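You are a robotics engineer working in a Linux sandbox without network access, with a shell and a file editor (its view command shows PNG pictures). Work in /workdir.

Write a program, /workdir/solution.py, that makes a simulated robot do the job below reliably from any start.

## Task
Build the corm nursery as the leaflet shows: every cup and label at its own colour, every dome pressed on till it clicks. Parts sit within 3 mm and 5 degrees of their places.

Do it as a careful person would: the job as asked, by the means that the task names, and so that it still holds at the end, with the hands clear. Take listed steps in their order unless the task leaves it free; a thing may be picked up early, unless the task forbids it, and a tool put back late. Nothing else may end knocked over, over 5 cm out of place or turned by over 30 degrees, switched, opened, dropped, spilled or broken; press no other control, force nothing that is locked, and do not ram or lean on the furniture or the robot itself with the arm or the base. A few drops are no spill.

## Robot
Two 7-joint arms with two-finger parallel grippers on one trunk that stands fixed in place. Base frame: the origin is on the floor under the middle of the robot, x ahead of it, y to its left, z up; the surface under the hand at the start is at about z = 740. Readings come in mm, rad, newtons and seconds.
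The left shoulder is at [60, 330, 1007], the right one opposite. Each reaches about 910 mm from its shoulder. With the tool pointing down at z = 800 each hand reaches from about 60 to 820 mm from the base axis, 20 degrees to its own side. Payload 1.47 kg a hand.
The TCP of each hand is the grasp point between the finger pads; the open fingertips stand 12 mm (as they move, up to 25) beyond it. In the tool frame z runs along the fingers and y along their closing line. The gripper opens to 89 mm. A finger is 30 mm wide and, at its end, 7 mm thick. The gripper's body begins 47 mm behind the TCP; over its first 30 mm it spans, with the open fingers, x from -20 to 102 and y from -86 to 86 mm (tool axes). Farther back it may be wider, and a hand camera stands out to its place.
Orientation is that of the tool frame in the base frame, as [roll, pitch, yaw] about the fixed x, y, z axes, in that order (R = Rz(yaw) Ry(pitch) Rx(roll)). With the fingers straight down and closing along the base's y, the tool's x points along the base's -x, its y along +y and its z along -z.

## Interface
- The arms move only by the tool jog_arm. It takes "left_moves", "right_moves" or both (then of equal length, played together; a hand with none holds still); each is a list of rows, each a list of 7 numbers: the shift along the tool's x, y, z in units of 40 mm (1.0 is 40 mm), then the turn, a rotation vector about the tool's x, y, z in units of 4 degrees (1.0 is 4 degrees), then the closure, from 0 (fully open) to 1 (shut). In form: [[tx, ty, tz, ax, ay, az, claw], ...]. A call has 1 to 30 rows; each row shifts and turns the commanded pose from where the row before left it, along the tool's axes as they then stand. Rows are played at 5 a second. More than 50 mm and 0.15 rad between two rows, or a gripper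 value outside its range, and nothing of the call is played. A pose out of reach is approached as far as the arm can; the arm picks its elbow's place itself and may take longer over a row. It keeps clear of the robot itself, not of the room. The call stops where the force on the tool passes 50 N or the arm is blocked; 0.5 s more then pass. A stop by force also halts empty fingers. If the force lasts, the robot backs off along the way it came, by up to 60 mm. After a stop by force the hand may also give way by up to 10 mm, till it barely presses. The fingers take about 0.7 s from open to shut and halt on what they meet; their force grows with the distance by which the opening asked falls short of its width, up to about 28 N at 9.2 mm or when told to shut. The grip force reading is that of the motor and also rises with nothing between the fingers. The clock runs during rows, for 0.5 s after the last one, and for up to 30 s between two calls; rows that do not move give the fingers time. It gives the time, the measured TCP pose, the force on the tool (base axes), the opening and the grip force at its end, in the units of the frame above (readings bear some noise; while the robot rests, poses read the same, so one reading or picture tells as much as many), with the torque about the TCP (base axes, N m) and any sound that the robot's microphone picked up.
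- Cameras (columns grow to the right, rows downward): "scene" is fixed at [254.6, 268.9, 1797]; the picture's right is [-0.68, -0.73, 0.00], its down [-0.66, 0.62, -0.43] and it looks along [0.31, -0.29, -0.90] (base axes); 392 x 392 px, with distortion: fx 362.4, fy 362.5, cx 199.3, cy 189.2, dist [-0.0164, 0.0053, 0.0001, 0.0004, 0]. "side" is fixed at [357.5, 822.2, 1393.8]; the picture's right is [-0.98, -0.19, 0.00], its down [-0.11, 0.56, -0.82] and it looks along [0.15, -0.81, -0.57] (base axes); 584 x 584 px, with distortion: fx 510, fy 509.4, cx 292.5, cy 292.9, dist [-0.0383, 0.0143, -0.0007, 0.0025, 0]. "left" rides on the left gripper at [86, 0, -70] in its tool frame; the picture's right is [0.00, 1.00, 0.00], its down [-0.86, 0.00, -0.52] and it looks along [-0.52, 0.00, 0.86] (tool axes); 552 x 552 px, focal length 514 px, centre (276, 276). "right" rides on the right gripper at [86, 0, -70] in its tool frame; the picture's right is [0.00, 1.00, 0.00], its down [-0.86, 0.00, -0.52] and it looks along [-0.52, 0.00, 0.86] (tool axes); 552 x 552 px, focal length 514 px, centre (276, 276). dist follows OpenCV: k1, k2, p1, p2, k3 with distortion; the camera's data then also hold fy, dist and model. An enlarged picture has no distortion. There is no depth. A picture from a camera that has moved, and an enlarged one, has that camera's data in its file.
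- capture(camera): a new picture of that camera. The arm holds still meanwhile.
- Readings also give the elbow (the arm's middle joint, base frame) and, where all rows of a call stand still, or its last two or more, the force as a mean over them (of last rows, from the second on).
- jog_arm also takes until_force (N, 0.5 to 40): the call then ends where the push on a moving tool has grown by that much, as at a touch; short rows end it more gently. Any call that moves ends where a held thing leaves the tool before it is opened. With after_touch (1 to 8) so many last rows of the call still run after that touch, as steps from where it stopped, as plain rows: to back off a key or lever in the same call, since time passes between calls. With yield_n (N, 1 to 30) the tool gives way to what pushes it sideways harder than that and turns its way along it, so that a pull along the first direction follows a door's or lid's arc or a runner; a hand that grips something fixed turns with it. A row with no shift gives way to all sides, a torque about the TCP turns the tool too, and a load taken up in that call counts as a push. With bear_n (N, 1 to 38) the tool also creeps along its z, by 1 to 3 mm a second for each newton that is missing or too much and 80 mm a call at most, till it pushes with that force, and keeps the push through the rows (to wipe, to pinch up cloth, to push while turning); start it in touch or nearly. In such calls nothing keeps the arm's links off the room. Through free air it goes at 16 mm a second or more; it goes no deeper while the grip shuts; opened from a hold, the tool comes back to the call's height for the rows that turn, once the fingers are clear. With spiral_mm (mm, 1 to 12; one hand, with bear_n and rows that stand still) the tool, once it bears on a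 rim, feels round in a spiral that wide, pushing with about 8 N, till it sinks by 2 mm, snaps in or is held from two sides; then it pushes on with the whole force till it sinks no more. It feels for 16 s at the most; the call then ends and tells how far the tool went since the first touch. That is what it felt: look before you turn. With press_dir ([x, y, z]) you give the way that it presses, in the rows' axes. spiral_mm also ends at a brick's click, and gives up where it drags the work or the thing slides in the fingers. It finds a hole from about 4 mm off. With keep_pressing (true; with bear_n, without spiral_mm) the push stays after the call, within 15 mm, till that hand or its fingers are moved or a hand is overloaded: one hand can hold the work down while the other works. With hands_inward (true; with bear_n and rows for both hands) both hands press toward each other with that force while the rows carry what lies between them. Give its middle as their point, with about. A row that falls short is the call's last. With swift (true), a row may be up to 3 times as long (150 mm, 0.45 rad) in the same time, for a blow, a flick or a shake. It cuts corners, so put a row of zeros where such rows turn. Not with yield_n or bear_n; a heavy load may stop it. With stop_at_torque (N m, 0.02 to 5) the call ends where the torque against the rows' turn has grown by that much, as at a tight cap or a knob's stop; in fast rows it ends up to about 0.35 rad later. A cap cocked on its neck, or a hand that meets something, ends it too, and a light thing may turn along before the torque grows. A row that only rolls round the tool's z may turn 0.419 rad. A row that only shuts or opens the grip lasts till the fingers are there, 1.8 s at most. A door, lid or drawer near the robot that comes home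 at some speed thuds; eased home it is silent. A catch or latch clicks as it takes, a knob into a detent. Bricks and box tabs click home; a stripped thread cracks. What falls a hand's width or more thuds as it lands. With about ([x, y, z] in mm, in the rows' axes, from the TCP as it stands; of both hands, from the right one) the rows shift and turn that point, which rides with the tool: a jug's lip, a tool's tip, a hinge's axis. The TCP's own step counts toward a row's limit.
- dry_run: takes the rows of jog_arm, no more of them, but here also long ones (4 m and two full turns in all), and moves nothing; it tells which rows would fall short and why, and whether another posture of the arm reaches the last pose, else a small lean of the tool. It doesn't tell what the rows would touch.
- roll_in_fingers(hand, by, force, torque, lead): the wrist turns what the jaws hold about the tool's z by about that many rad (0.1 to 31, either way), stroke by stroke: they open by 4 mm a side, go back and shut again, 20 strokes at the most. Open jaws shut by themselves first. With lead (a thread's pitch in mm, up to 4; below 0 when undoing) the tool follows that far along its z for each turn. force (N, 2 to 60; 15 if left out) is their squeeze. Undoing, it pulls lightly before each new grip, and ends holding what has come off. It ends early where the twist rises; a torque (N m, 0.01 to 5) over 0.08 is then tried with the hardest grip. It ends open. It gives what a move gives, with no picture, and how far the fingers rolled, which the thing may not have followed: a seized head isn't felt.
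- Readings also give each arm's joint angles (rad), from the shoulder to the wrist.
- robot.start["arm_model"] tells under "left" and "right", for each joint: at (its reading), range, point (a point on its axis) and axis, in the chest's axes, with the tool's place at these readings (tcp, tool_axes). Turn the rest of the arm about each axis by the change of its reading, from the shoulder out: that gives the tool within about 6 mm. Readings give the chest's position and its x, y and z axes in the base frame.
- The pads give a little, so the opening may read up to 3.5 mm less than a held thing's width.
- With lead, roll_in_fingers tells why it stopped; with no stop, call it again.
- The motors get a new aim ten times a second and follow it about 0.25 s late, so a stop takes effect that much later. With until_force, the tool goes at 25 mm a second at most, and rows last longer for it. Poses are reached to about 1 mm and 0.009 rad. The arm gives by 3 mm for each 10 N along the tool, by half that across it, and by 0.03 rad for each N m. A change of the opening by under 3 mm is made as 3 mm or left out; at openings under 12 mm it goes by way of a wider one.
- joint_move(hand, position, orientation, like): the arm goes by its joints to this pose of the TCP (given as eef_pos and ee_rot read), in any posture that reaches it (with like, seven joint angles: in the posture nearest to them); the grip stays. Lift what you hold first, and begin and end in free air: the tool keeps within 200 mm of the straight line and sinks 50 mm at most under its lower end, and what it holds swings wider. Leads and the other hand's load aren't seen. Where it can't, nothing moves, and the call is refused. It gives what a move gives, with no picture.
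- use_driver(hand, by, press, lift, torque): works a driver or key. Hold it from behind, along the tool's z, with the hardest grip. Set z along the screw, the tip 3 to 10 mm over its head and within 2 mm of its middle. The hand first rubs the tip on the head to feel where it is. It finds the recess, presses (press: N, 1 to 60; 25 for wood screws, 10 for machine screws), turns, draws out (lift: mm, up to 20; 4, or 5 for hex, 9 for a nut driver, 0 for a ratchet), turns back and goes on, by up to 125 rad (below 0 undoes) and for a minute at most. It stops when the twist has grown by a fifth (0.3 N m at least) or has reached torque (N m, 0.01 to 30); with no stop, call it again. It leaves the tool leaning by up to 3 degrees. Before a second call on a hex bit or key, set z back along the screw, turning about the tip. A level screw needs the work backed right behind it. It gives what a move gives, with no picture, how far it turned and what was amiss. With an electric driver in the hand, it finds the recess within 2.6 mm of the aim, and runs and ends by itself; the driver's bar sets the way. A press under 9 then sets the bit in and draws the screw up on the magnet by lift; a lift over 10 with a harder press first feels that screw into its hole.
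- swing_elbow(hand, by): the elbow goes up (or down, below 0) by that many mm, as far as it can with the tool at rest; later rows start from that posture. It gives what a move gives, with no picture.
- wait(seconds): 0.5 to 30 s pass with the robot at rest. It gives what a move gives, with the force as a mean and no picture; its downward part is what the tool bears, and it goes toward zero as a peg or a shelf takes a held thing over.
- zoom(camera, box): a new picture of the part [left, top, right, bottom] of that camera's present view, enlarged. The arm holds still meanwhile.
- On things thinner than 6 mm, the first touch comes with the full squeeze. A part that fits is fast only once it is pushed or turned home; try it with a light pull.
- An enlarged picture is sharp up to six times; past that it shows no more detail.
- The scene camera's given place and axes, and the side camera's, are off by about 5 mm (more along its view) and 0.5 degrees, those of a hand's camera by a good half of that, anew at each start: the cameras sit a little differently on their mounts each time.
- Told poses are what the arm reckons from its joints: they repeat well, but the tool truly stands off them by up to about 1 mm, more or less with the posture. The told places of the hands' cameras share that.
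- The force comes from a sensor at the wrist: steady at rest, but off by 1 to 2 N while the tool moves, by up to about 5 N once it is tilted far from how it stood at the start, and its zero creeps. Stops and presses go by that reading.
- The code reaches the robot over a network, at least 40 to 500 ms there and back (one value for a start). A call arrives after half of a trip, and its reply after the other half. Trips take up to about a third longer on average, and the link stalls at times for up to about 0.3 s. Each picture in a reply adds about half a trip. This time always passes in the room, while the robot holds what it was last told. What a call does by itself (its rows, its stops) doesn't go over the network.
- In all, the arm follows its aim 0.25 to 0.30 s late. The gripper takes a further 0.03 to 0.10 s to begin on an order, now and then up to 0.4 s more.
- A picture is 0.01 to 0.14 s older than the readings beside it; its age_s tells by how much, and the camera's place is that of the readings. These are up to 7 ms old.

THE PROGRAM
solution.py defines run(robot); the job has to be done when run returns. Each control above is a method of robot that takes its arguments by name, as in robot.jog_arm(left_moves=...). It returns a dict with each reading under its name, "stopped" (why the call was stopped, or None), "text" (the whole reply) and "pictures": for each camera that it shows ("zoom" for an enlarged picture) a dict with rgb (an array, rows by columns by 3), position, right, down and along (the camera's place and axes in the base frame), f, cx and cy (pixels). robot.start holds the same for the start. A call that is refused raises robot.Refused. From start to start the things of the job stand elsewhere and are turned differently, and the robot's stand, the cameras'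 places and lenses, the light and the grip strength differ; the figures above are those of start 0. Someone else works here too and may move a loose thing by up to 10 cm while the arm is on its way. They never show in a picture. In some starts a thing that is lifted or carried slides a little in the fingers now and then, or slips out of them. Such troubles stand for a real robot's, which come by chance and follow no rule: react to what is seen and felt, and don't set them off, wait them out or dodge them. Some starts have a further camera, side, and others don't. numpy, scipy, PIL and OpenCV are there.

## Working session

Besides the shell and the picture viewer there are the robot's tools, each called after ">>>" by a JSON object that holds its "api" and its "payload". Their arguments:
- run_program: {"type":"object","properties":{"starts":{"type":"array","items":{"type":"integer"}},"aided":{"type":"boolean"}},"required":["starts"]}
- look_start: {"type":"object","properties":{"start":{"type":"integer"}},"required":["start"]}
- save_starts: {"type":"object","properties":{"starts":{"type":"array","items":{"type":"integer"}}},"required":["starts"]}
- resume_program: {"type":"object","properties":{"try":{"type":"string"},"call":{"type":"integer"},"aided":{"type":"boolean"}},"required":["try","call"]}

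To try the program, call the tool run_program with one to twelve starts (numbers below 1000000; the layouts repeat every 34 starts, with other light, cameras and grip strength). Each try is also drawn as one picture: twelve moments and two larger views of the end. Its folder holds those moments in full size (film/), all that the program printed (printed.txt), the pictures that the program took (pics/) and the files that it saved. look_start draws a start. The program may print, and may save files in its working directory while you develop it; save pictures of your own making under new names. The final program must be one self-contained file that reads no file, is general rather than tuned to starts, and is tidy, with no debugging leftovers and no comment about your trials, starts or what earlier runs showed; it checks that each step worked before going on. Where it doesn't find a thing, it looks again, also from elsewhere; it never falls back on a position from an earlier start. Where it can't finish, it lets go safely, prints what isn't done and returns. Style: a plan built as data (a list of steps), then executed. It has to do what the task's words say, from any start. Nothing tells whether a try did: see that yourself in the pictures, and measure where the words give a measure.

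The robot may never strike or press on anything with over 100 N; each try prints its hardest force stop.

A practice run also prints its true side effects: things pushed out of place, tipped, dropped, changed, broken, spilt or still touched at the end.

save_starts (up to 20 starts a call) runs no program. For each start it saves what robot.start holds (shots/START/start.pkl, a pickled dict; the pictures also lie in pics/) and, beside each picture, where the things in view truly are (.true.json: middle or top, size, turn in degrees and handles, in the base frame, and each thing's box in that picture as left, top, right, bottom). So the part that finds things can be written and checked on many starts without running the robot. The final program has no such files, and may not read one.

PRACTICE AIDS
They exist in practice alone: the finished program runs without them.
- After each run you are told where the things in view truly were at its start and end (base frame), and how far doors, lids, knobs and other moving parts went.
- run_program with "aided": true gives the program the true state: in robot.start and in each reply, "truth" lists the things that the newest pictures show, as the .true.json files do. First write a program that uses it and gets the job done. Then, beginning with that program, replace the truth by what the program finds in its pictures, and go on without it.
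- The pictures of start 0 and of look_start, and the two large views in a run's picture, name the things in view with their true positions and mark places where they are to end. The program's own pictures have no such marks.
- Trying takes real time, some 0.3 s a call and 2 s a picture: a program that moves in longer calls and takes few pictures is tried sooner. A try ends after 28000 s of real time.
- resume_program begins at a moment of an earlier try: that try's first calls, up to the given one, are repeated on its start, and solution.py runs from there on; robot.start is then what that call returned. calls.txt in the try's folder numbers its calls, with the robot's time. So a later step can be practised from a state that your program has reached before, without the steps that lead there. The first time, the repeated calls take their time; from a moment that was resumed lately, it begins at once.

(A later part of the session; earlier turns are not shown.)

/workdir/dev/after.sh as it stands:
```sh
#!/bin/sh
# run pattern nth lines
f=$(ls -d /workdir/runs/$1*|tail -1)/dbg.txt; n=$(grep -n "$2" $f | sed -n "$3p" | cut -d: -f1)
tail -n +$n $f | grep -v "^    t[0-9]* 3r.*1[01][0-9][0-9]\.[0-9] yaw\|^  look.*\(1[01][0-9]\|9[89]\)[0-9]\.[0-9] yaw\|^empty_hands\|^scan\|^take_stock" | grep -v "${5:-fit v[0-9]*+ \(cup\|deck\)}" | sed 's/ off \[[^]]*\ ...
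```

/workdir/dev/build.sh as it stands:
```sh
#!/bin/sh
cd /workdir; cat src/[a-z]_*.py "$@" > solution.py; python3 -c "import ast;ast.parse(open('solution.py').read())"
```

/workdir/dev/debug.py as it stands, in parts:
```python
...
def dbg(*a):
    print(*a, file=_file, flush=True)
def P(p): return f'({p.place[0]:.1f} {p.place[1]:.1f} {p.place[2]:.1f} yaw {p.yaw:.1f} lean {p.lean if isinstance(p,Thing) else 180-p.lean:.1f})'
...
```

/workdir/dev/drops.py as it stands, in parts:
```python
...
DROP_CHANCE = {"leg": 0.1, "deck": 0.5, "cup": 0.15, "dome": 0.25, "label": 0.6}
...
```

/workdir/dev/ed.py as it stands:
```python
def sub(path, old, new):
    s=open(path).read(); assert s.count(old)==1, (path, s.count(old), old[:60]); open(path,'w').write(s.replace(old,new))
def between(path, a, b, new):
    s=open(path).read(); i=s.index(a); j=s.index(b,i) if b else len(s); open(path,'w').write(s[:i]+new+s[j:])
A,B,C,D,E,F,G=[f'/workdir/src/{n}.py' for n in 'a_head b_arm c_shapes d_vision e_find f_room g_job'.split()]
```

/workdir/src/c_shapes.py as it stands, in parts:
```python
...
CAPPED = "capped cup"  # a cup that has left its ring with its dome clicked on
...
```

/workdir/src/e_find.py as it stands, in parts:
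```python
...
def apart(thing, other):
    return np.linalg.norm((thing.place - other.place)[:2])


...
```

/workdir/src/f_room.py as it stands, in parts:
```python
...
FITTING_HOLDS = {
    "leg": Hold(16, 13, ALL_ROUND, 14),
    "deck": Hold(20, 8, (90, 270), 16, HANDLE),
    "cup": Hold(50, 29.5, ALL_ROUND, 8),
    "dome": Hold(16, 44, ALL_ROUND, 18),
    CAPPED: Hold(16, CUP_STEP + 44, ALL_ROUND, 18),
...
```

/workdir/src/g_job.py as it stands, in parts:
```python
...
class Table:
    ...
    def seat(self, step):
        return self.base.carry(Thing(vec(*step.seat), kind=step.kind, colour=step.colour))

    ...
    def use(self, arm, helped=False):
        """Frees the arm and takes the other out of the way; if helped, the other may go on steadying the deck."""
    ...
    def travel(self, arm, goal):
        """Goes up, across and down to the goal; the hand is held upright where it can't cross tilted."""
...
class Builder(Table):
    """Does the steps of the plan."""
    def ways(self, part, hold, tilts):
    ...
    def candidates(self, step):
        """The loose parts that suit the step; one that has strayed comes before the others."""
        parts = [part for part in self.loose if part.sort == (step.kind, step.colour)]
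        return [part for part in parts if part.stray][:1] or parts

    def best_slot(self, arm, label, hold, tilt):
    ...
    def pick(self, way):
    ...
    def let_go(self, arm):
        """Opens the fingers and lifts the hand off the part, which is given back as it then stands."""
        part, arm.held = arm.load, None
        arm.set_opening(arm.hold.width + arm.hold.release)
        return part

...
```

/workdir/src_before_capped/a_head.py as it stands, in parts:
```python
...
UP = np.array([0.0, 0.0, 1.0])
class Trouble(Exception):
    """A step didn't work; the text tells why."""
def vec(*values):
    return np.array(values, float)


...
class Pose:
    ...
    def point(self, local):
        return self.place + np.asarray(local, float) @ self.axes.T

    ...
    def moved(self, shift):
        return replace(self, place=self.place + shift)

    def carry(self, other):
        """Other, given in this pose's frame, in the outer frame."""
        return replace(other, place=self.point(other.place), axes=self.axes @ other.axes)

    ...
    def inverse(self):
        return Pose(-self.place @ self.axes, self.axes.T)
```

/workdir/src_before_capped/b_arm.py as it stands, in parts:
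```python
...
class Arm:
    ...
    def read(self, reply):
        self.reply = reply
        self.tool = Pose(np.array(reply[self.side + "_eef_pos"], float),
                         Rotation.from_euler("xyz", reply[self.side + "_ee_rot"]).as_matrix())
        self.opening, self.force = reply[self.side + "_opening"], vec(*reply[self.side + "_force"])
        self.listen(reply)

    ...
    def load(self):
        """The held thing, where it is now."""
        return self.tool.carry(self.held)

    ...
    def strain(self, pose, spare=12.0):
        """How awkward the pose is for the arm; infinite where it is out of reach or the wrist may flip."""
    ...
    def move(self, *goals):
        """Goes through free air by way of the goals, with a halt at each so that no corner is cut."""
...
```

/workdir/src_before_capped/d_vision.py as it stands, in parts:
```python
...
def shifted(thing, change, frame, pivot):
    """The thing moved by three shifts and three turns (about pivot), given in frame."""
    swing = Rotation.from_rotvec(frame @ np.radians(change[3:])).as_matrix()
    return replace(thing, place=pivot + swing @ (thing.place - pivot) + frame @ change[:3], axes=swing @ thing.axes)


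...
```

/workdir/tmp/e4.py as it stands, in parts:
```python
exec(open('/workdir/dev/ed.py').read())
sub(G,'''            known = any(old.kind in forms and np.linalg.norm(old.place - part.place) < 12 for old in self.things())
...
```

```bash
cd /workdir; dev/after.sh 045_start93 "^search" 1 130 "fit v[0-9]*+ \(cup\|deck\|dome\|label\)\|^  look\|pose from" | cut -c1-170
```

```text
search ['cup', 'white']
   hints [(786, 0, 762, 0.53), (486, -22, 825, 0.45), (624, -502, 762, 0.23)]
   hints [(870, -30, 765, 0.84), (838, 106, 762, 0.81), (786, -2, 762, 0.78)]
    fit v28+ capped cup (732.3 -33.3 765.3 yaw -146.9 lean 90.6) d [-53.7 -31.3   3.3] r [-26.1  87.8  25.8] m 0.76
search ['cup', 'white']
   hints [(486, -22, 825, 0.45), (624, -502, 762, 0.23)]
   hints [(478, -20, 807, 0.49)]
    fit v32+ capped cup (523.0 -21.8 774.7 yaw 175.5 lean 38.7) d [ 45.   -1.8 -32.3] r [-58.2   2.3 165.8] m 0.91
choose_way ['white cup 2 in its ring']
  right cost 2.2 (523.0 -21.8 774.7 yaw 175.5 lean 38.7) pick (454.5 -16.4 860.6 yaw -4.5 lean 38.7) direct
steady ['white cup 2 in its ring']
   steadies []
choose_way ['white cup 2 in its ring']
  right cost 2.2 (523.0 -21.8 774.7 yaw 175.5 lean 38.7) pick (454.5 -16.4 860.6 yaw -4.5 lean 38.7) direct
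pick 
    fit v36 capped cup (522.8 -21.7 774.7 yaw 175.5 lean 38.7) d [-0.2  0.1  0. ] r [ 0. -0.  0.] m 0.93
    t1680 3r  (454.8 -16.3 905.5 yaw -4.4 lean 38.7) F [0.2, -1.6, -2.2] op 33.5 
    t1683 9r unti5.0 (454.8 -16.5 860.9 yaw -4.4 lean 38.6) F [0.3, -1.8, -2.2] op 33.5 
    t1685 3r  (454.6 -16.4 860.9 yaw -4.4 lean 38.7) F [0.2, -1.3, -2.1] op 15.8 
put 
    fit v37 capped cup (493.1 -23.9 823.5 yaw -172.1 lean 0.5) d [ 0.7  0.2 -0.1] r [-0.1  0.4 -0. ] m 0.93
    fit v37 capped cup (493.1 -23.9 823.5 yaw -172.1 lean 0.5) d [ 0.7  0.2 -0.1] r [-0.1  0.4 -0. ] m 0.93
    fit v37 deck (550.9 -2.5 777.0 yaw -91.9 lean 0.0) d [-0.  -0.2 -0. ] r [ 0. -0. -0.] m 0.88
    t1692 3r  (514.4 -21.0 933.3 yaw 8.0 lean 0.3) F [0.6, -0.4, -1.2] op 15.8 
    t1694 8r unti5.0 (514.7 -21.2 895.5 yaw 8.0 lean 0.4) F [0.6, -0.7, -1.2] op 15.8 
    t1696 3r  (514.9 -21.1 895.8 yaw 8.0 lean 0.3) F [0.5, -0.7, -1.2] op 15.8 
    t1701 20r unti4.0 (515.2 -21.2 863.2 yaw 8.0 lean 0.3) F [0.8, -0.3, -0.5] op 15.8 ['touch']
    t1704 10r bear5 (515.6 -21.1 863.1 yaw 8.0 lean 0.2) F [0.2, -0.5, 4.3] op 15.8 
    t1706 lean 1.5 (515.4 -20.3 863.0 yaw 8.0 lean 0.2) push [ 0.2 -0.4  2.6]
    t1708 3r  (515.2 -20.4 862.2 yaw 8.0 lean 0.2) F [0.6, -0.7, -0.4] op 33.5 
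    fit v38 capped cup (514.7 -20.8 754.0 yaw -91.9 lean 0.3) d [ 0.4 -0.1  1. ] r [-0.2  0.2  0. ] m 0.84
choose_way ['purple cup 1 in its ring']
  right cost 78.2 (732.3 -33.3 765.3 yaw -146.9 lean 90.6) pick (757.9 -16.7 777.8 yaw 33.1 lean 19.4) DETOUR rel 110 low 24 gap 18 aside 0.0
pick 
    fit v39 capped cup (732.3 -32.8 765.3 yaw -147.3 lean 90.6) d [-0.1  0.5 -0. ] r [-0.   0.  -0.3] m 0.82
    t1721 3r  (758.1 -16.4 821.6 yaw 32.9 lean 19.3) F [0.3, -0.9, -1.4] op 68.0 
    t1724 9r unti5.0 (757.5 -16.3 776.4 yaw 32.9 lean 19.3) F [0.1, -1.2, -1.2] op 68.0 
    t1726 3r  (757.4 -16.1 776.7 yaw 32.9 lean 19.3) F [0.1, -1.2, -1.2] op 49.0 
set_down 
    fit v40 capped cup (680.5 -39.5 798.8 yaw -33.7 lean 89.5) d [-0.7  0.1  0.8] r [ 0.4  0.9 -0. ] m 0.71
    fit v40 capped cup (680.5 -39.5 798.8 yaw -33.6 lean 89.5) d [ 0.3  0.1 -0.2] r [ 0.4  0.9 -0. ] m 0.71
    t1741 3r  (691.6 -68.2 810.5 yaw -67.0 lean 18.4) F [0.9, -0.5, -1.7] op 49.0 
    t1745 14r unti3.0 (692.0 -68.0 777.1 yaw -67.0 lean 18.5) F [1.3, -0.3, -0.6] op 49.0 ['touch']
    t1746 3r  (692.0 -68.1 777.1 yaw -67.0 lean 18.5) F [1.1, -0.2, -0.9] op 64.4 
!! set_down: the capped cup had to be laid down another way round
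    t1750 3r  (692.1 -68.4 828.1 yaw -67.0 lean 18.5) F [0.8, -0.3, -1.0] op 72.4 
base 551,-3 0.80; stand 460,397 1.00
inspect 
search ['cup', 'purple']
   hints [(688, -58, 774, 0.64)]
   hints [(688, -60, 762, 0.74)]
    fit v53+ capped cup (680.0 -39.8 765.1 yaw 113.0 lean 90.3) d [-8.  20.2  3.1] r [ 52.2  78.9 -52. ] m 0.79
choose_way ['purple cup 1 in its ring']
  right cost 46.3 (680.0 -39.8 765.1 yaw 113.0 lean 90.3) pick (699.5 -85.9 775.3 yaw -67.0 lean 40.3) DETOUR rel 50 low 24 gap 18 aside 0.0
pick 
    fit v57 capped cup (680.4 -40.8 765.1 yaw 112.9 lean 90.3) d [ 0.4 -0.3 -0. ] r [ 0.   0.  -0.1] m 0.83
    t1908 3r  (699.9 -86.8 823.0 yaw -67.1 lean 40.3) F [1.0, -1.4, -0.6] op 68.0 
    t1912 10r unti5.0 (699.5 -87.7 775.6 yaw -67.1 lean 40.3) F [0.2, -1.0, -0.4] op 68.0 
    t1914 3r  (699.6 -87.7 776.0 yaw -67.1 lean 40.3) F [0.6, -1.0, -0.3] op 49.3 
set_down 
    fit v58 capped cup (719.6 -120.2 765.2 yaw -67.2 lean 0.2) d [-0.8  0.   0.4] r [ 0.  -0.1  0. ] m 0.75
    fit v58 capped cup (719.6 -120.2 765.2 yaw -67.2 lean 0.2) d [ 0.2  0.  -0.6] r [-0.  -0.1 -0. ] m 0.76
    t1924 3r  (715.5 -110.2 816.7 yaw -67.0 lean 49.9) F [0.9, -0.7, -1.9] op 49.3 
    t1927 12r unti3.0 (715.8 -110.9 792.2 yaw -67.0 lean 49.9) F [1.5, 0.0, -1.3] op 49.3 ['touch']
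    t1929 3r  (715.7 -111.0 792.2 yaw -67.0 lean 49.9) F [1.3, -0.1, -1.8] op 64.4 
choose_way ['purple cup 1 in its ring']
  right cost 0.6 (720.0 -120.9 740.0 yaw -67.1 lean 0.0) pick (720.0 -120.9 850.0 yaw 2.9 lean 0.0) direct
steady ['purple cup 1 in its ring']
    t1950 10r unti3.0 (561.5 137.7 804.7 yaw -21.8 lean 60.2) F [2.0, -2.0, -0.6] op 0.0 
    t1954 10r bear4.0 keepTrue (561.9 137.4 800.3 yaw -21.9 lean 60.2) F [0.6, -1.2, 3.9] op 0.0 
   steadies [('left', '(561.9 137.4 800.3 yaw -21.9 lean 60.2)', '[-0.3 0.8 0.3 1.7 0.8 1.3 -0.8]')]
choose_way ['purple cup 1 in its ring']
  right cost 1.0 (720.0 -120.9 740.0 yaw -67.1 lean 0.0) pick (720.0 -120.9 850.0 yaw 2.9 lean 0.0) direct
pick 
    fit v59 capped cup (720.3 -121.9 740.0 yaw -67.1 lean 0.0) d [ 0.3 -0.3  0. ] r [ 0. -0.  0.] m 0.95
    t1964 3r  (719.9 -122.2 895.0 yaw 2.9 lean 0.1) F [0.8, -0.5, -0.6] op 33.8 
    t1967 10r unti5.0 (719.6 -122.2 849.8 yaw 2.9 lean 0.2) F [0.5, -0.3, -0.9] op 33.8 
    t1969 3r  (719.6 -122.2 850.2 yaw 2.9 lean 0.1) F [0.5, -0.4, -0.9] op 15.5 
put 
    fit v60 capped cup (573.5 60.9 873.7 yaw -111.8 lean 0.2) d [ 0.1 -0.2 -0.1] r [ 0.2 -0.2  0. ] m 0.88
    fit v60 capped cup (573.5 60.9 873.7 yaw -111.8 lean 0.2) d [ 0.1 -0.2 -0.1] r [ 0.2 -0.2  0. ] m 0.88
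    fit v60 deck (551.0 -2.6 777.0 yaw -92.0 lean 0.0) d [-0.1  0.2  0. ] r [ 0.   0.  -0.2] m 0.80
    t1976 3r  (588.1 46.6 983.5 yaw -41.9 lean 0.0) F [1.0, -1.1, -1.1] op 15.5 
    t1981 18r unti5.0 (587.9 46.5 895.4 yaw -41.8 lean 0.0) F [1.0, -1.0, -1.0] op 15.5 
    t1983 3r  (587.3 47.0 895.9 yaw -41.8 lean 0.0) F [0.9, -1.1, -1.1] op 15.5 
    t1988 20r unti4.0 (587.3 47.1 863.2 yaw -41.8 lean 0.0) F [0.9, -0.9, -0.4] op 15.5 ['touch']
    t1991 10r bear5 (587.8 47.6 863.1 yaw -41.8 lean 0.2) F [0.5, -0.7, 4.1] op 15.5 
    t1993 lean 1.5 (587.8 47.7 863.1 yaw -41.8 lean 0.0) push [-0.9 -0.2  3.9]
    t1995 3r  (588.1 47.6 861.2 yaw -41.9 lean 0.4) F [0.6, -0.8, -0.2] op 33.5 
    fit v61 capped cup (588.7 46.8 753.7 yaw -92.0 lean 0.3) d [-0.1  0.   0.7] r [0.2 0.2 0. ] m 0.94
sign_off ['look over the finished nursery']
inspect 
    t2010 lean 3.0 (562.0 138.3 797.6 yaw -21.7 lean 60.1) push [0.6 1.4 2.9]
    t2012 lean 1.0 (561.8 138.3 797.6 yaw -21.8 lean 60.2) push [-0.2  0.2  0.6]
    t2018 3r  (562.1 137.2 875.6 yaw -21.8 lean 60.1) F [2.2, -1.9, -0.8] op 0.0 
peak MB 549.608 cpu 164.10625161
```

```bash
cd /workdir && cat > tmp/e5.py <<'E'
exec(open('/workdir/dev/ed.py').read())
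sub(G,'''        """The loose parts that suit the step; one that has strayed comes before the others."""
        parts = [part for part in self.loose if part.sort == (step.kind, step.colour)]
        return [part for part in parts if part.stray][:1] or parts
''','''        """The loose parts that suit the step; of those that have strayed, the nearest comes before all others."""
        parts = [part for part in self.loose if part.sort == (step.kind, step.colour)]
        return sorted((part for part in parts if part.stray), key=lambda part: apart(part, self.seat(step)))[:1] or parts
''')
E
python3 tmp/e5.py; cat > dev/toss.py <<'E'

DROP_CHANCE.update(leg=0, deck=0, cup=0, dome=0, label=1.0); DROP_CHANCE[CAPPED] = 0
TRIES = 6
def toss(b, n, shift, tilt=0, spin=0):
    step = [s for s in b.plan if s.kind == 'cup'][n]
    b.use(None)
    b.done = [s for s in b.done if not (s.kind and s.seat[:2] == step.seat[:2])]
    part = replace(b.seat(step), kind=CAPPED); b.loose.append(part)
    way = min((w for t, w in b.ways(part, FITTING_HOLDS[CAPPED], (0,))), key=lambda w: w.cost + w.arm.strain(part.carry(w.pick).moved(vec(*shift)))); arm = way.arm
    b.pick(way)
    goal = shifted(arm.load, vec(*shift, *(tilt * vec(np.cos(np.radians(spin)), np.sin(np.radians(spin)), 0))), np.eye(3), arm.load.point((0, 0, 20)))
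    if np.hypot(*shift[:2]) > 30: b.travel(arm, goal.carry(arm.held.inverse()))
    else: arm.move(arm.aim.moved(UP * shift[2]), goal.carry(arm.held.inverse()))
    dbg('TOSS', P(arm.load)); b.let_go(arm); arm.move(arm.aim.moved(UP * 80))
_fit, _tossed = Builder.fit, []
def fit(self, step):
    if step.kind == 'label' and not _tossed:
        _tossed.append(1); rng = self.rng; n = rng.integers(6); mode = rng.integers(3)
        if mode == 0: toss(self, n, (0, 0, 26), 35, self.base.yaw + 180 * (n >= 3) + rng.uniform(-30, 30))
        if mode == 1:
            at = self.seat([s for s in self.plan if s.kind == 'cup'][n]).place
            goal = self.base.point((rng.uniform(-100, 100), 140 * (1 if n >= 3 else -1), 0))
            toss(self, n, (*(goal - at)[:2], 50), 35, rng.uniform(0, 360))
        if mode == 2: toss(self, n, (*rng.uniform(-20, 20, 2), 70), 25, rng.uniform(0, 360))
        raise Trouble(f'test toss {mode}')
    _fit(self, step)
Builder.fit = fit
E
dev/build.sh dev/debug.py dev/drops.py dev/toss.py
```

```text
(no output)
```

>>> {"api": "run_program", "payload": {"starts": [35,71,40,44,51,54]}}

```text
start 35: the program ran to its end; ended at 2385 s after 1136 calls; force stops 1, the hardest at 50 N; side effects: none; picture: runs/046_start35/film.png
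truly, at the start (base frame, mm): nursery base middle [514.0, 64.0, 750.0], turned 164.0 degrees; deck leg middle [523.0, -146.0, 760.0], turned 41.0 degrees; deck leg middle [478.0, -302.0, 760.0], turned -108.0 degrees; deck leg middle [790.0, -305.0, 760.0], turned 93.0 degrees; deck leg middle [673.0, -99.0, 760.0], turned 77.0 degrees; cup deck middle [772.0, 50.0, 754.0], turned -90.0 degrees; white corm cup middle [465.0, 261.0, 776.0], turned 101.0 degrees; white corm cup middle [725.0, 341.0, 776.0], turned -103.0 degrees; white corm cup middle [740.0, 250.0, 776.0], turned 179.0 degrees; white name label middle [602.0, 412.0, 787.0], turned -92.0 degrees; purple corm cup middle [558.0, 263.0, 776.0], turned -148.0 degrees; purple corm cup middle [663.0, 251.0, 776.0], turned -132.0 degrees; purple corm cup middle [841.0, 357.0, 776.0], turned 90.0 degrees; purple name label middle [662.0, 410.0, 787.0], turned -92.0 degrees; clear dome middle [582.0, -110.0, 767.0], turned 86.0 degrees; clear dome middle [617.0, -189.0, 767.0], turned 75.0 degrees
truly, at the end (base frame, mm): nursery base middle [514.0, 63.0, 750.0], turned 164.0 degrees; deck leg middle [413.0, 149.0, 766.0], turned 97.0 degrees; deck leg middle [383.0, 45.0, 766.0], turned -74.0 degrees; deck leg middle [645.0, 82.0, 766.0], turned 85.0 degrees; deck leg middle [615.0, -22.0, 766.0], turned 139.0 degrees; cup deck middle [514.0, 63.0, 791.0], turned 164.0 degrees; white corm cup middle [438.0, 124.0, 789.0], turned 82.0 degrees; white corm cup middle [572.0, 84.0, 789.0], turned -95.0 degrees; white corm cup middle [505.0, 104.0, 789.0], turned 131.0 degrees; white name label middle [602.0, 412.0, 787.0], turned -92.0 degrees; purple corm cup middle [485.0, 34.0, 789.0], turned -117.0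 degrees; purple corm cup middle [552.0, 15.0, 789.0], turned -50.0 degrees; purple corm cup middle [417.0, 54.0, 789.0], turned 99.0 degrees; purple name label middle [662.0, 410.0, 787.0], turned -92.0 degrees; clear dome middle [552.0, 15.0, 822.0], turned -142.0 degrees; clear dome middle [450.0, 106.0, 819.0], turned 85.0 degrees
leg 2 on its peg: the left arm was stopped: stopped in row 13 (left hand): the held thing left the tool; the commanded pose is now the measured one
dome on purple cup 2 pressed till it clicks: the dome doesn't show on its cup
dome on purple cup 2 pressed till it clicks: the dome doesn't show on its cup
white label in its socket: test toss 0
white cup 3 in its ring: a cup wasn't found
white cup 3 in its ring: a cup wasn't found
white cup 3 in its ring: a cup wasn't found
white cup 3 in its ring: a cup wasn't found
white cup 3 in its ring: a cup wasn't found
white cup 3 in its ring: a cup wasn't found
Not done: white cup 3 in its ring; dome on white cup 2; dome on white cup 3; dome on purple cup 2; white label in its socket; purple label in its socket; look over the finished nursery

start 71: the program ran to its end; ended at 1804 s after 882 calls; force stops 0; side effects: none; picture: runs/046_start71/film.png
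truly, at the start (base frame, mm): nursery base middle [425.0, -10.0, 750.0], turned 86.0 degrees; deck leg middle [706.0, -259.0, 760.0], turned 112.0 degrees; deck leg middle [465.0, -231.0, 760.0], turned 34.0 degrees; deck leg middle [390.0, -214.0, 760.0], turned -8.0 degrees; deck leg middle [713.0, -344.0, 760.0], turned -142.0 degrees; cup deck middle [712.0, -13.0, 754.0], turned -90.0 degrees; white corm cup middle [509.0, 194.0, 776.0], turned 111.0 degrees; white corm cup middle [629.0, 262.0, 776.0], turned -88.0 degrees; white corm cup middle [751.0, 191.0, 776.0], turned -82.0 degrees; white name label middle [593.0, 419.0, 787.0], turned -102.0 degrees; purple corm cup middle [407.0, 278.0, 776.0], turned -165.0 degrees; purple corm cup middle [669.0, 174.0, 776.0], turned 10.0 degrees; purple corm cup middle [744.0, 273.0, 776.0], turned -169.0 degrees; purple name label middle [651.0, 407.0, 787.0], turned -102.0 degrees; clear dome middle [541.0, -207.0, 767.0], turned 18.0 degrees; clear dome middle [625.0, -208.0, 767.0], turned -1.0 degrees
truly, at the end (base frame, mm): nursery base middle [425.0, -10.0, 750.0], turned 86.0 degrees; deck leg middle [379.0, 114.0, 766.0], turned 69.0 degrees; deck leg middle [471.0, -134.0, 766.0], turned 40.0 degrees; deck leg middle [363.0, -127.0, 766.0], turned -2.0 degrees; deck leg middle [486.0, 108.0, 766.0], turned -174.0 degrees; cup deck middle [425.0, -10.0, 791.0], turned -94.0 degrees; white corm cup middle [389.0, -27.0, 789.0], turned 165.0 degrees; white corm cup middle [392.0, 42.0, 789.0], turned 154.0 degrees; white corm cup middle [384.0, -97.0, 789.0], turned -82.0 degrees; white name label middle [593.0, 419.0, 787.0], turned -102.0 degrees; purple corm cup middle [455.0, -102.0, 789.0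], turned 120.0 degrees; purple corm cup middle [460.0, -32.0, 789.0], turned -37.0 degrees; purple corm cup middle [464.0, 38.0, 789.0], turned -155.0 degrees; purple name label middle [651.0, 407.0, 787.0], turned -102.0 degrees; clear dome middle [460.0, -32.0, 822.0], turned 21.0 degrees; clear dome middle [464.0, 38.0, 822.0], turned -29.0 degrees
white label in its socket: test toss 2
white cup 1 in its ring: a dome was heard to come loose
purple cup 2 in its ring: a cup wasn't found
purple cup 2 in its ring: a cup wasn't found
purple cup 2 in its ring: a cup wasn't found
purple cup 2 in its ring: a cup wasn't found
purple cup 2 in its ring: a cup wasn't found
purple cup 2 in its ring: a cup wasn't found
Not done: purple cup 2 in its ring; dome on purple cup 2; dome on white cup 1 pressed till it clicks; dome on white cup 2 pressed till it clicks; dome on white cup 3 pressed till it clicks; dome on purple cup 1 pressed till it clicks; dome on purple cup 2 pressed till it clicks; dome on purple cup 3 pressed till it clicks; white label in its socket; purple label in its socket; look over the finished nursery

start 40: the program ran to its end; ended at 4733 s after 2001 calls; force stops 1, the hardest at 50 N; side effects: none; picture: runs/046_start40/film.png
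truly, at the start (base frame, mm): nursery base middle [603.0, 106.0, 750.0], turned -90.0 degrees; deck leg middle [643.0, -277.0, 760.0], turned -26.0 degrees; deck leg middle [581.0, -279.0, 760.0], turned 155.0 degrees; deck leg middle [500.0, -202.0, 760.0], turned -60.0 degrees; deck leg middle [357.0, -261.0, 760.0], turned -129.0 degrees; cup deck middle [772.0, 100.0, 754.0], turned -90.0 degrees; white corm cup middle [450.0, 259.0, 776.0], turned -172.0 degrees; white corm cup middle [629.0, 396.0, 776.0], turned -134.0 degrees; white corm cup middle [748.0, 283.0, 776.0], turned 166.0 degrees; white name label middle [603.0, 490.0, 787.0], turned -104.0 degrees; purple corm cup middle [462.0, 337.0, 776.0], turned -15.0 degrees; purple corm cup middle [631.0, 307.0, 776.0], turned -140.0 degrees; purple corm cup middle [802.0, 387.0, 776.0], turned -122.0 degrees; purple name label middle [661.0, 475.0, 787.0], turned -104.0 degrees; clear dome middle [426.0, 68.0, 767.0], turned -25.0 degrees; clear dome middle [638.0, -88.0, 767.0], turned 92.0 degrees
truly, at the end (base frame, mm): nursery base middle [603.0, 107.0, 750.0], turned -90.0 degrees; deck leg middle [657.0, -14.0, 766.0], turned -11.0 degrees; deck leg middle [549.0, 228.0, 766.0], turned -154.0 degrees; deck leg middle [549.0, -14.0, 766.0], turned -27.0 degrees; deck leg middle [657.0, 228.0, 766.0], turned -78.0 degrees; cup deck middle [604.0, 108.0, 791.0], turned -90.0 degrees; white corm cup middle [567.0, 18.0, 789.0], turned 167.0 degrees; white corm cup middle [568.0, 158.0, 789.0], turned 123.0 degrees; white corm cup middle [567.0, 89.0, 789.0], turned 146.0 degrees; white name label middle [576.0, 211.0, 820.0], turned 90.0 degrees; purple corm cup middle [640.0, 88.0, 789.0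], turned 25.0 degrees; purple corm cup middle [640.0, 159.0, 789.0], turned -77.0 degrees; purple corm cup middle [640.0, 19.0, 789.0], turned -140.0 degrees; purple name label middle [632.0, 211.0, 820.0], turned -90.0 degrees; clear dome middle [568.0, 158.0, 822.0], turned -122.0 degrees; clear dome middle [567.0, 18.0, 822.0], turned 49.0 degrees
white label in its socket: test toss 2
purple cup 2 in its ring: the hand met something on its way to the capped cup
purple cup 2 in its ring: the capped cup had to be laid down another way round
purple cup 2 in its ring: a dome was heard to come loose
dome on white cup 3 pressed till it clicks: the dome doesn't show on its cup
white cup 3 in its ring: a dome was heard to come loose
dome on white cup 1 pressed till it clicks: the dome doesn't show on its cup
white label in its socket: test drop
purple label in its socket: test drop
purple label in its socket: the label had to be laid down another way round
purple label in its socket: the fingers didn't close on the label
purple label in its socket: the label had to be laid down another way round
purple label in its socket: the label had to be laid down another way round
The nursery is built.

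start 44: the program ran to its end; ended at 2110 s after 812 calls; force stops 0; side effects: none; picture: runs/046_start44/film.png
truly, at the start (base frame, mm): nursery base middle [470.0, -42.0, 750.0], turned 180.0 degrees; deck leg middle [428.0, -292.0, 760.0], turned -77.0 degrees; deck leg middle [492.0, -298.0, 760.0], turned -4.0 degrees; deck leg middle [469.0, -351.0, 760.0], turned -25.0 degrees; deck leg middle [458.0, -236.0, 760.0], turned 151.0 degrees; cup deck middle [772.0, -50.0, 754.0], turned -90.0 degrees; white corm cup middle [384.0, 115.0, 776.0], turned -103.0 degrees; white corm cup middle [531.0, 183.0, 776.0], turned 3.0 degrees; white corm cup middle [770.0, 179.0, 776.0], turned 147.0 degrees; white name label middle [627.0, 335.0, 787.0], turned -81.0 degrees; purple corm cup middle [473.0, 316.0, 776.0], turned 133.0 degrees; purple corm cup middle [551.0, 96.0, 776.0], turned 16.0 degrees; purple corm cup middle [693.0, 180.0, 776.0], turned -86.0 degrees; purple name label middle [687.0, 345.0, 787.0], turned -81.0 degrees; clear dome middle [569.0, -235.0, 767.0], turned 90.0 degrees; clear dome middle [662.0, -252.0, 767.0], turned 104.0 degrees
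truly, at the end (base frame, mm): nursery base middle [471.0, -42.0, 750.0], turned 180.0 degrees; deck leg middle [592.0, -96.0, 766.0], turned -69.0 degrees; deck leg middle [350.0, -95.0, 766.0], turned 9.0 degrees; deck leg middle [592.0, 12.0, 766.0], turned 34.0 degrees; deck leg middle [350.0, 13.0, 766.0], turned 168.0 degrees; cup deck middle [471.0, -41.0, 791.0], turned 0.0 degrees; white corm cup middle [490.0, -77.0, 789.0], turned -103.0 degrees; white corm cup middle [421.0, -77.0, 789.0], turned 8.0 degrees; white corm cup middle [561.0, -77.0, 789.0], turned 121.0 degrees; white name label middle [627.0, 335.0, 787.0], turned -81.0 degrees; purple corm cup middle [561.0, -6.0, 789.0], turned 148.0 degrees; purple corm cup middle [491.0, -5.0, 789.0], turned 34.0 degrees; purple corm cup middle [421.0, -6.0, 789.0], turned -143.0 degrees; purple name label middle [687.0, 345.0, 787.0], turned -81.0 degrees; clear dome middle [491.0, -5.0, 822.0], turned 88.0 degrees; clear dome middle [421.0, -6.0, 822.0], turned 97.0 degrees
white label in its socket: test toss 0
white cup 1 in its ring: a cup wasn't found
white cup 1 in its ring: a cup wasn't found
white cup 1 in its ring: a cup wasn't found
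white cup 1 in its ring: a cup wasn't found
white cup 1 in its ring: a cup wasn't found
white cup 1 in its ring: a cup wasn't found
Not done: white cup 1 in its ring; dome on white cup 1; white label in its socket; purple label in its socket; look over the finished nursery

start 51: the program ran to its end; ended at 1464 s after 686 calls; force stops 0; side effects: none; picture: runs/046_start51/film.png
truly, at the start (base frame, mm): nursery base middle [542.0, 93.0, 750.0], turned -93.0 degrees; deck leg middle [430.0, -101.0, 760.0], turned -168.0 degrees; deck leg middle [810.0, -223.0, 760.0], turned -167.0 degrees; deck leg middle [430.0, -152.0, 760.0], turned -101.0 degrees; deck leg middle [804.0, -183.0, 760.0], turned 162.0 degrees; cup deck middle [709.0, 107.0, 754.0], turned -88.0 degrees; white corm cup middle [516.0, 289.0, 776.0], turned -64.0 degrees; white corm cup middle [626.0, 402.0, 776.0], turned 118.0 degrees; white corm cup middle [721.0, 310.0, 776.0], turned -73.0 degrees; white name label middle [460.0, 486.0, 787.0], turned -117.0 degrees; purple corm cup middle [405.0, 292.0, 776.0], turned 173.0 degrees; purple corm cup middle [630.0, 320.0, 776.0], turned -168.0 degrees; purple corm cup middle [674.0, 510.0, 776.0], turned 146.0 degrees; purple name label middle [513.0, 458.0, 787.0], turned -117.0 degrees; clear dome middle [524.0, -191.0, 767.0], turned -9.0 degrees; clear dome middle [556.0, -101.0, 767.0], turned 95.0 degrees
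truly, at the end (base frame, mm): nursery base middle [542.0, 93.0, 750.0], turned -93.0 degrees; deck leg middle [591.0, -30.0, 766.0], turned -130.0 degrees; deck leg middle [494.0, 216.0, 766.0], turned -139.0 degrees; deck leg middle [483.0, -25.0, 766.0], turned -95.0 degrees; deck leg middle [602.0, 212.0, 766.0], turned -50.0 degrees; cup deck middle [543.0, 93.0, 791.0], turned -93.0 degrees; white corm cup middle [326.0, -26.0, 776.0], turned -175.0 degrees; white corm cup middle [507.0, 75.0, 789.0], turned -152.0 degrees; white corm cup middle [509.0, 144.0, 789.0], turned -145.0 degrees; white name label middle [460.0, 486.0, 787.0], turned -117.0 degrees; purple corm cup middle [575.0, 2.0, 789.0], turned 129.0 degrees; purple corm cup middle [578.0, 72.0, 789.0], turned 149.0 degrees; purple corm cup middle [581.0, 141.0, 789.0], turned -166.0 degrees; purple name label middle [513.0, 458.0, 787.0], turned -117.0 degrees; clear dome middle [578.0, 72.0, 822.0], turned -1.0 degrees; clear dome middle [581.0, 141.0, 822.0], turned 102.0 degrees
dome on purple cup 3 pressed till it clicks: the dome doesn't show on its cup
white label in its socket: test toss 2
white cup 3 in its ring: the left arm fell short
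white cup 3 in its ring: the left arm fell short
white cup 3 in its ring: the left arm fell short
white cup 3 in its ring: the left arm fell short
white cup 3 in its ring: the left arm fell short
white cup 3 in its ring: the left arm fell short
while clearing the hands: the left arm fell short
Not done: white cup 3 in its ring; dome on white cup 3; white label in its socket; purple label in its socket; look over the finished nursery

start 54: the program ran to its end; ended at 2330 s after 1064 calls; force stops 1, the hardest at 50 N; side effects: none; picture: runs/046_start54/film.png
truly, at the start (base frame, mm): nursery base middle [534.0, -6.0, 750.0], turned -94.0 degrees; deck leg middle [447.0, -251.0, 760.0], turned 52.0 degrees; deck leg middle [394.0, -131.0, 760.0], turned 6.0 degrees; deck leg middle [660.0, -407.0, 760.0], turned 173.0 degrees; deck leg middle [734.0, -282.0, 760.0], turned 75.0 degrees; cup deck middle [723.0, 21.0, 754.0], turned -89.0 degrees; white corm cup middle [443.0, 196.0, 776.0], turned 56.0 degrees; white corm cup middle [618.0, 299.0, 776.0], turned 107.0 degrees; white corm cup middle [797.0, 263.0, 776.0], turned 69.0 degrees; white name label middle [456.0, 374.0, 787.0], turned -77.0 degrees; purple corm cup middle [525.0, 281.0, 776.0], turned 169.0 degrees; purple corm cup middle [700.0, 210.0, 776.0], turned -164.0 degrees; purple corm cup middle [712.0, 286.0, 776.0], turned -90.0 degrees; purple name label middle [515.0, 387.0, 787.0], turned -77.0 degrees; clear dome middle [526.0, -205.0, 767.0], turned 96.0 degrees; clear dome middle [611.0, -208.0, 767.0], turned 85.0 degrees
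truly, at the end (base frame, mm): nursery base middle [534.0, -6.0, 750.0], turned -93.0 degrees; deck leg middle [581.0, -130.0, 766.0], turned 57.0 degrees; deck leg middle [595.0, 112.0, 766.0], turned 139.0 degrees; deck leg middle [474.0, -124.0, 766.0], turned 71.0 degrees; cup deck middle [535.0, -6.0, 791.0], turned -93.0 degrees; white corm cup middle [498.0, -24.0, 789.0], turned 93.0 degrees; white corm cup middle [502.0, 47.0, 789.0], turned 75.0 degrees; white corm cup middle [494.0, -95.0, 789.0], turned 167.0 degrees; white name label middle [418.0, 370.0, 757.0], turned -80.0 degrees; purple corm cup middle [565.0, -99.0, 789.0], turned 121.0 degrees; purple corm cup middle [570.0, -29.0, 789.0], turned -47.0 degrees; purple corm cup middle [574.0, 42.0, 789.0], turned -86.0 degrees; purple name label middle [515.0, 387.0, 787.0], turned -78.0 degrees; clear dome middle [565.0, -99.0, 822.0], turned 97.0 degrees; clear dome middle [570.0, -29.0, 822.0], turned -108.0 degrees; clear dome middle [494.0, -95.0, 822.0], turned 149.0 degrees
white cup 1 in its ring: the cup isn't where it was
white label in its socket: test toss 1
purple cup 2 in its ring: a dome was heard to come loose
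white label in its socket: test drop
white label in its socket: the right arm fell short
white label in its socket: the right arm fell short
white label in its socket: the right arm fell short
white label in its socket: the right arm fell short
Not done: white label in its socket; purple label in its socket; look over the finished nursery
```

```bash
cd /workdir; X="fit v[0-9]*+ \(cup\|deck\|dome\|label\)\|[0-9]r  (\| lean [0-9.]* (.*push"; for r in 35 51; do f=runs/046_start$r/dbg.txt; n=$(grep -n "doesn't show on its cup" $f | head -1 | cut -d: -f1); sed -n "$((n-5)),$((n))p" $f | cut -c1-150; done; dev/after.sh 046_start35 "doesn't show on its cup" 1 70 "$X"; grep -n "50 N\|passed" runs/046_start*/dbg.txt | cut -c1-330
```

```text
press_home ['dome on purple cup 2 pressed till it clicks']
  look 88 right (486.7 34.5 917.0 yaw 3.5 lean 0.1) q[0.6 0.4 0.1 1.7 -0.0 1.1 0.7]
    fit v88 deck (514.9 63.5 777.0 yaw 163.3 lean 0.0) d [ 0.1  0.3 -0. ] r [-0.  -0.   0.3] m 0.95
    fit v88 dome (484.5 36.8 794.6 yaw 163.3 lean 2.0) d [ 0.2 -0.   0.6] r [-1.4 -1.4 -0. ] m 0.39
    DOES NOT HOLD
!! press_home: the dome doesn't show on its cup
press_home ['dome on purple cup 3 pressed till it clicks']
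  look 76 left (580.3 9.7 918.8 yaw 67.8 lean 7.9) q[0.7 0.5 -0.1 1.4 -0.1 1.2 1.8]
    fit v76 deck (543.5 92.6 777.0 yaw -92.5 lean 0.0) d [0.2 0.2 0. ] r [-0.  -0.  -0.2] m 0.98
    fit v76 dome (576.0 1.2 794.5 yaw -92.5 lean 0.8) d [0.1 0.1 0.5] r [ 0.7 -0.5  0. ] m 0.71
    DOES NOT HOLD
!! press_home: the dome doesn't show on its cup
!! press_home: the dome doesn't show on its cup
base 516,63 0.86; stand 633,410 0.90; labelw 602,412 0.77; labelp 662,410 0.69
inspect 
    DOES NOT HOLD
  look 101 left (551.6 10.9 945.0 yaw -107.7 lean 12.0)
  look 102 left (518.0 36.4 938.0 yaw -32.8 lean 32.9)
  look 103 left (554.1 15.4 945.5 yaw 42.4 lean 12.1)
  look 104 left (576.3 -1.0 942.5 yaw -32.5 lean 0.2)
    DOES NOT HOLD
    DOES NOT HOLD
  look 105 left (551.5 11.3 904.3 yaw -107.9 lean 12.1)
  look 106 left (527.5 29.5 901.6 yaw -32.8 lean 27.3)
  look 107 left (553.7 15.6 904.2 yaw 42.0 lean 12.3)
  look 108 left (575.7 -0.4 901.5 yaw -32.7 lean 0.2)
    DOES NOT HOLD
search ['cup', 'purple']
   hints [(528, -38, 777, 0.79)]
  look 109 right (532.7 -43.1 907.7 yaw -43.0 lean 11.9)
  look 110 right (504.0 -53.6 904.8 yaw 31.8 lean 27.0)
  look 111 right (526.0 -32.2 907.5 yaw 106.9 lean 11.9)
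  look 112 right (556.4 -20.7 903.4 yaw 32.2 lean 0.1)
   hints [(526, -38, 774, 0.8)]
   pose from [526. -38. 774.] 19s
   pose from [526. -38. 774.] 21s
    fit v109+ capped cup (535.4 -15.9 798.7 yaw 72.6 lean 120.6) d [ 9.4 22.1 24.7] r [106.9  78.5 -60.9] m 0.85
choose_way ['purple cup 1 in its ring']
  left cost 47.4 (535.4 -15.9 798.7 yaw 72.6 lean 120.6) pick (521.6 -59.7 786.4 yaw -107.4 lean 50.6) DETOUR rel 70 low 24 gap 18 aside 0.0
pick 
  look 113 left (522.9 -58.9 852.9 yaw -107.2 lean 50.6)
    fit v113 capped cup (535.1 -17.2 798.7 yaw 72.5 lean 120.6) d [ 0.3  1.2 -0. ] r [ 0. -0. -0.] m 0.74
    t1178 14r unti5.0 (522.2 -60.6 786.4 yaw -107.2 lean 50.6) F [0.1, 0.6, -0.2] op 68.0 
set_down 
  look 114 left (532.6 -90.1 810.9 yaw 52.9 lean 70.0)
    fit v114 capped cup (540.4 -79.0 766.1 yaw 53.7 lean 0.8) d [ 0.9 -0.4  0.6] r [0.9 0.7 0. ] m 0.85
    fit v114 capped cup (540.4 -79.0 766.2 yaw 53.7 lean 0.9) d [-0.2 -0.4 -0.3] r [ 0.9 -0.6  0. ] m 0.85
    t1198 12r unti3.0 (532.4 -90.3 786.4 yaw 52.3 lean 69.5) F [0.3, 0.7, 0.7] op 49.2 ['touch']
choose_way ['purple cup 1 in its ring']
  right cost 0.1 (540.2 -79.7 740.0 yaw 52.8 lean 0.0) pick (540.2 -79.7 850.0 yaw 2.8 lean 0.0) direct
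steady ['purple cup 1 in its ring']
    t1212 10r unti3.0 (621.2 104.9 807.2 yaw 3.2 lean 49.9) F [-0.2, 0.4, -0.1] op 0.0 
    t1215 10r bear4.0 keepTrue (621.0 104.3 800.0 yaw 3.2 lean 50.0) F [-1.8, 1.2, 4.0] op 0.0 
   steadies [('left', '(621.0 104.3 800.0 yaw 3.2 lean 50.0)', '[0.5 0.7 -0.4 1.8 1.4 1.1 -0.7]')]
choose_way ['purple cup 1 in its ring']
  right cost 0.1 (540.2 -79.7 740.0 yaw 52.8 lean 0.0) pick (540.2 -79.7 850.0 yaw 2.8 lean 0.0) direct
pick 
  look 115 right (540.5 -78.3 895.3 yaw 2.7 lean 0.1)
    fit v115 capped cup (540.5 -79.0 740.0 yaw 52.8 lean 0.0) d [0.3 0.1 0. ] r [-0.  0.  0.] m 0.90
    t1227 10r unti5.0 (540.4 -78.2 850.2 yaw 2.7 lean 0.2) F [-0.9, -0.5, 0.4] op 34.4 
put 
  look 116 right (530.0 13.2 960.8 yaw 3.3 lean 0.1)
    fit v116 capped cup (529.6 12.7 850.7 yaw 53.4 lean 0.4) d [-0.2  0.5 -0.1] r [-0.3 -0.2 -0. ] m 0.78
    fit v116 capped cup (529.4 12.5 849.6 yaw 53.4 lean 0.4) d [-0.2  0.6 -1. ] r [-0.4 -0.8  0. ] m 0.80
    fit v116 deck (515.3 63.5 777.0 yaw 163.3 lean 0.0) d [-0.1 -0.   0. ] r [ 0.  0. -0.] m 0.82
    t1237 13r unti5.0 (553.4 15.2 897.0 yaw 3.4 lean 0.5) F [-1.1, -0.2, 0.1] op 16.1 
    t1242 20r unti4.0 (553.0 15.0 863.4 yaw 3.4 lean 0.6) F [-0.9, -0.5, 1.3] op 16.1 ['stopped in row 20 (right hand): the force on the tool passed its limit at 50 N (th
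    t1245 10r bear5 (553.3 15.4 863.2 yaw 3.4 lean 0.6) F [-0.5, 0.5, 3.9] op 16.1 
  look 117 right (554.0 16.6 908.5 yaw 3.4 lean 0.3)
    fit v117 capped cup (552.2 16.0 753.4 yaw 163.3 lean 0.1) d [0.  0.  0.4] r [0.  0.1 0. ] m 0.81
press_home ['dome on purple cup 2 pressed till it clicks']
  look 118 right (485.9 34.6 916.7 yaw 73.2 lean 0.2)
    fit v118 deck (515.0 63.4 777.0 yaw 163.4 lean 0.0) d [ 0.2 -0.1 -0. ] r [ 0.  -0.   0.1] m 0.84
    fit v118 dome (486.2 34.4 793.8 yaw 163.4 lean 0.5) d [ 0.1 -0.2 -0.2] r [0.3 0.3 0. ] m 0.33
    DOES NOT HOLD
!! press_home: the dome doesn't show on its cup
base 515,63 0.83; stand 633,410 0.88; labelw 602,412 0.80; labelp 662,409 0.66
inspect 
    DOES NOT HOLD
  look 131 left (484.1 31.5 945.8 yaw -109.8 lean 12.1)
  look 132 left (456.1 54.2 940.3 yaw -35.2 lean 29.7)
posture left [-1.7 0.4 2.4 2.4 -0.6 0.6 0.4] -> [0.6 0.1 0.1 1.8 -0.2 1.2 1.5] True None
runs/046_start35/dbg.txt:628:    t1242 20r unti4.0 (553.0 15.0 863.4 yaw 3.4 lean 0.6) off [0.5 0.8 7.1] F [-0.9, -0.5, 1.3] op 16.1 ['stopped in row 20 (right hand): the force on the tool passed its limit at 50 N (the readings are from after the stop); the commanded pose is now the measured one'][0.5 0.5 0.1 1.6 -0.1 1.0 0.6]
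runs/046_start40/dbg.txt:779:    t1763 20r unti4.0 (641.0 87.5 862.4 yaw -0.4 lean 0.1) off [-0.4 -0.1  6.2] F [0.3, 1.2, 2.5] op 16.0 ['stopped in row 20 (left hand): the force on the tool passed its limit at 50 N (the readings are from after the stop); the commanded pose is now the measured one'][0.3 0.6 0.1 1.4 -0.1 1.1 0.4]
runs/046_start54/dbg.txt:682:    t1473 16r unti3.0 (501.6 44.9 872.8 yaw -3.2 lean 0.2) off [-0.2 -0.3  7.4] F [-0.8, 0.6, 0.7] op 0.0 ['stopped in row 11 (left hand): the force on the tool passed its limit at 50 N (the readings are from after the stop); the commanded pose is now the measured one'][0.6 0.3 0.0 2.0 -0.0 0.9 0.5]
```

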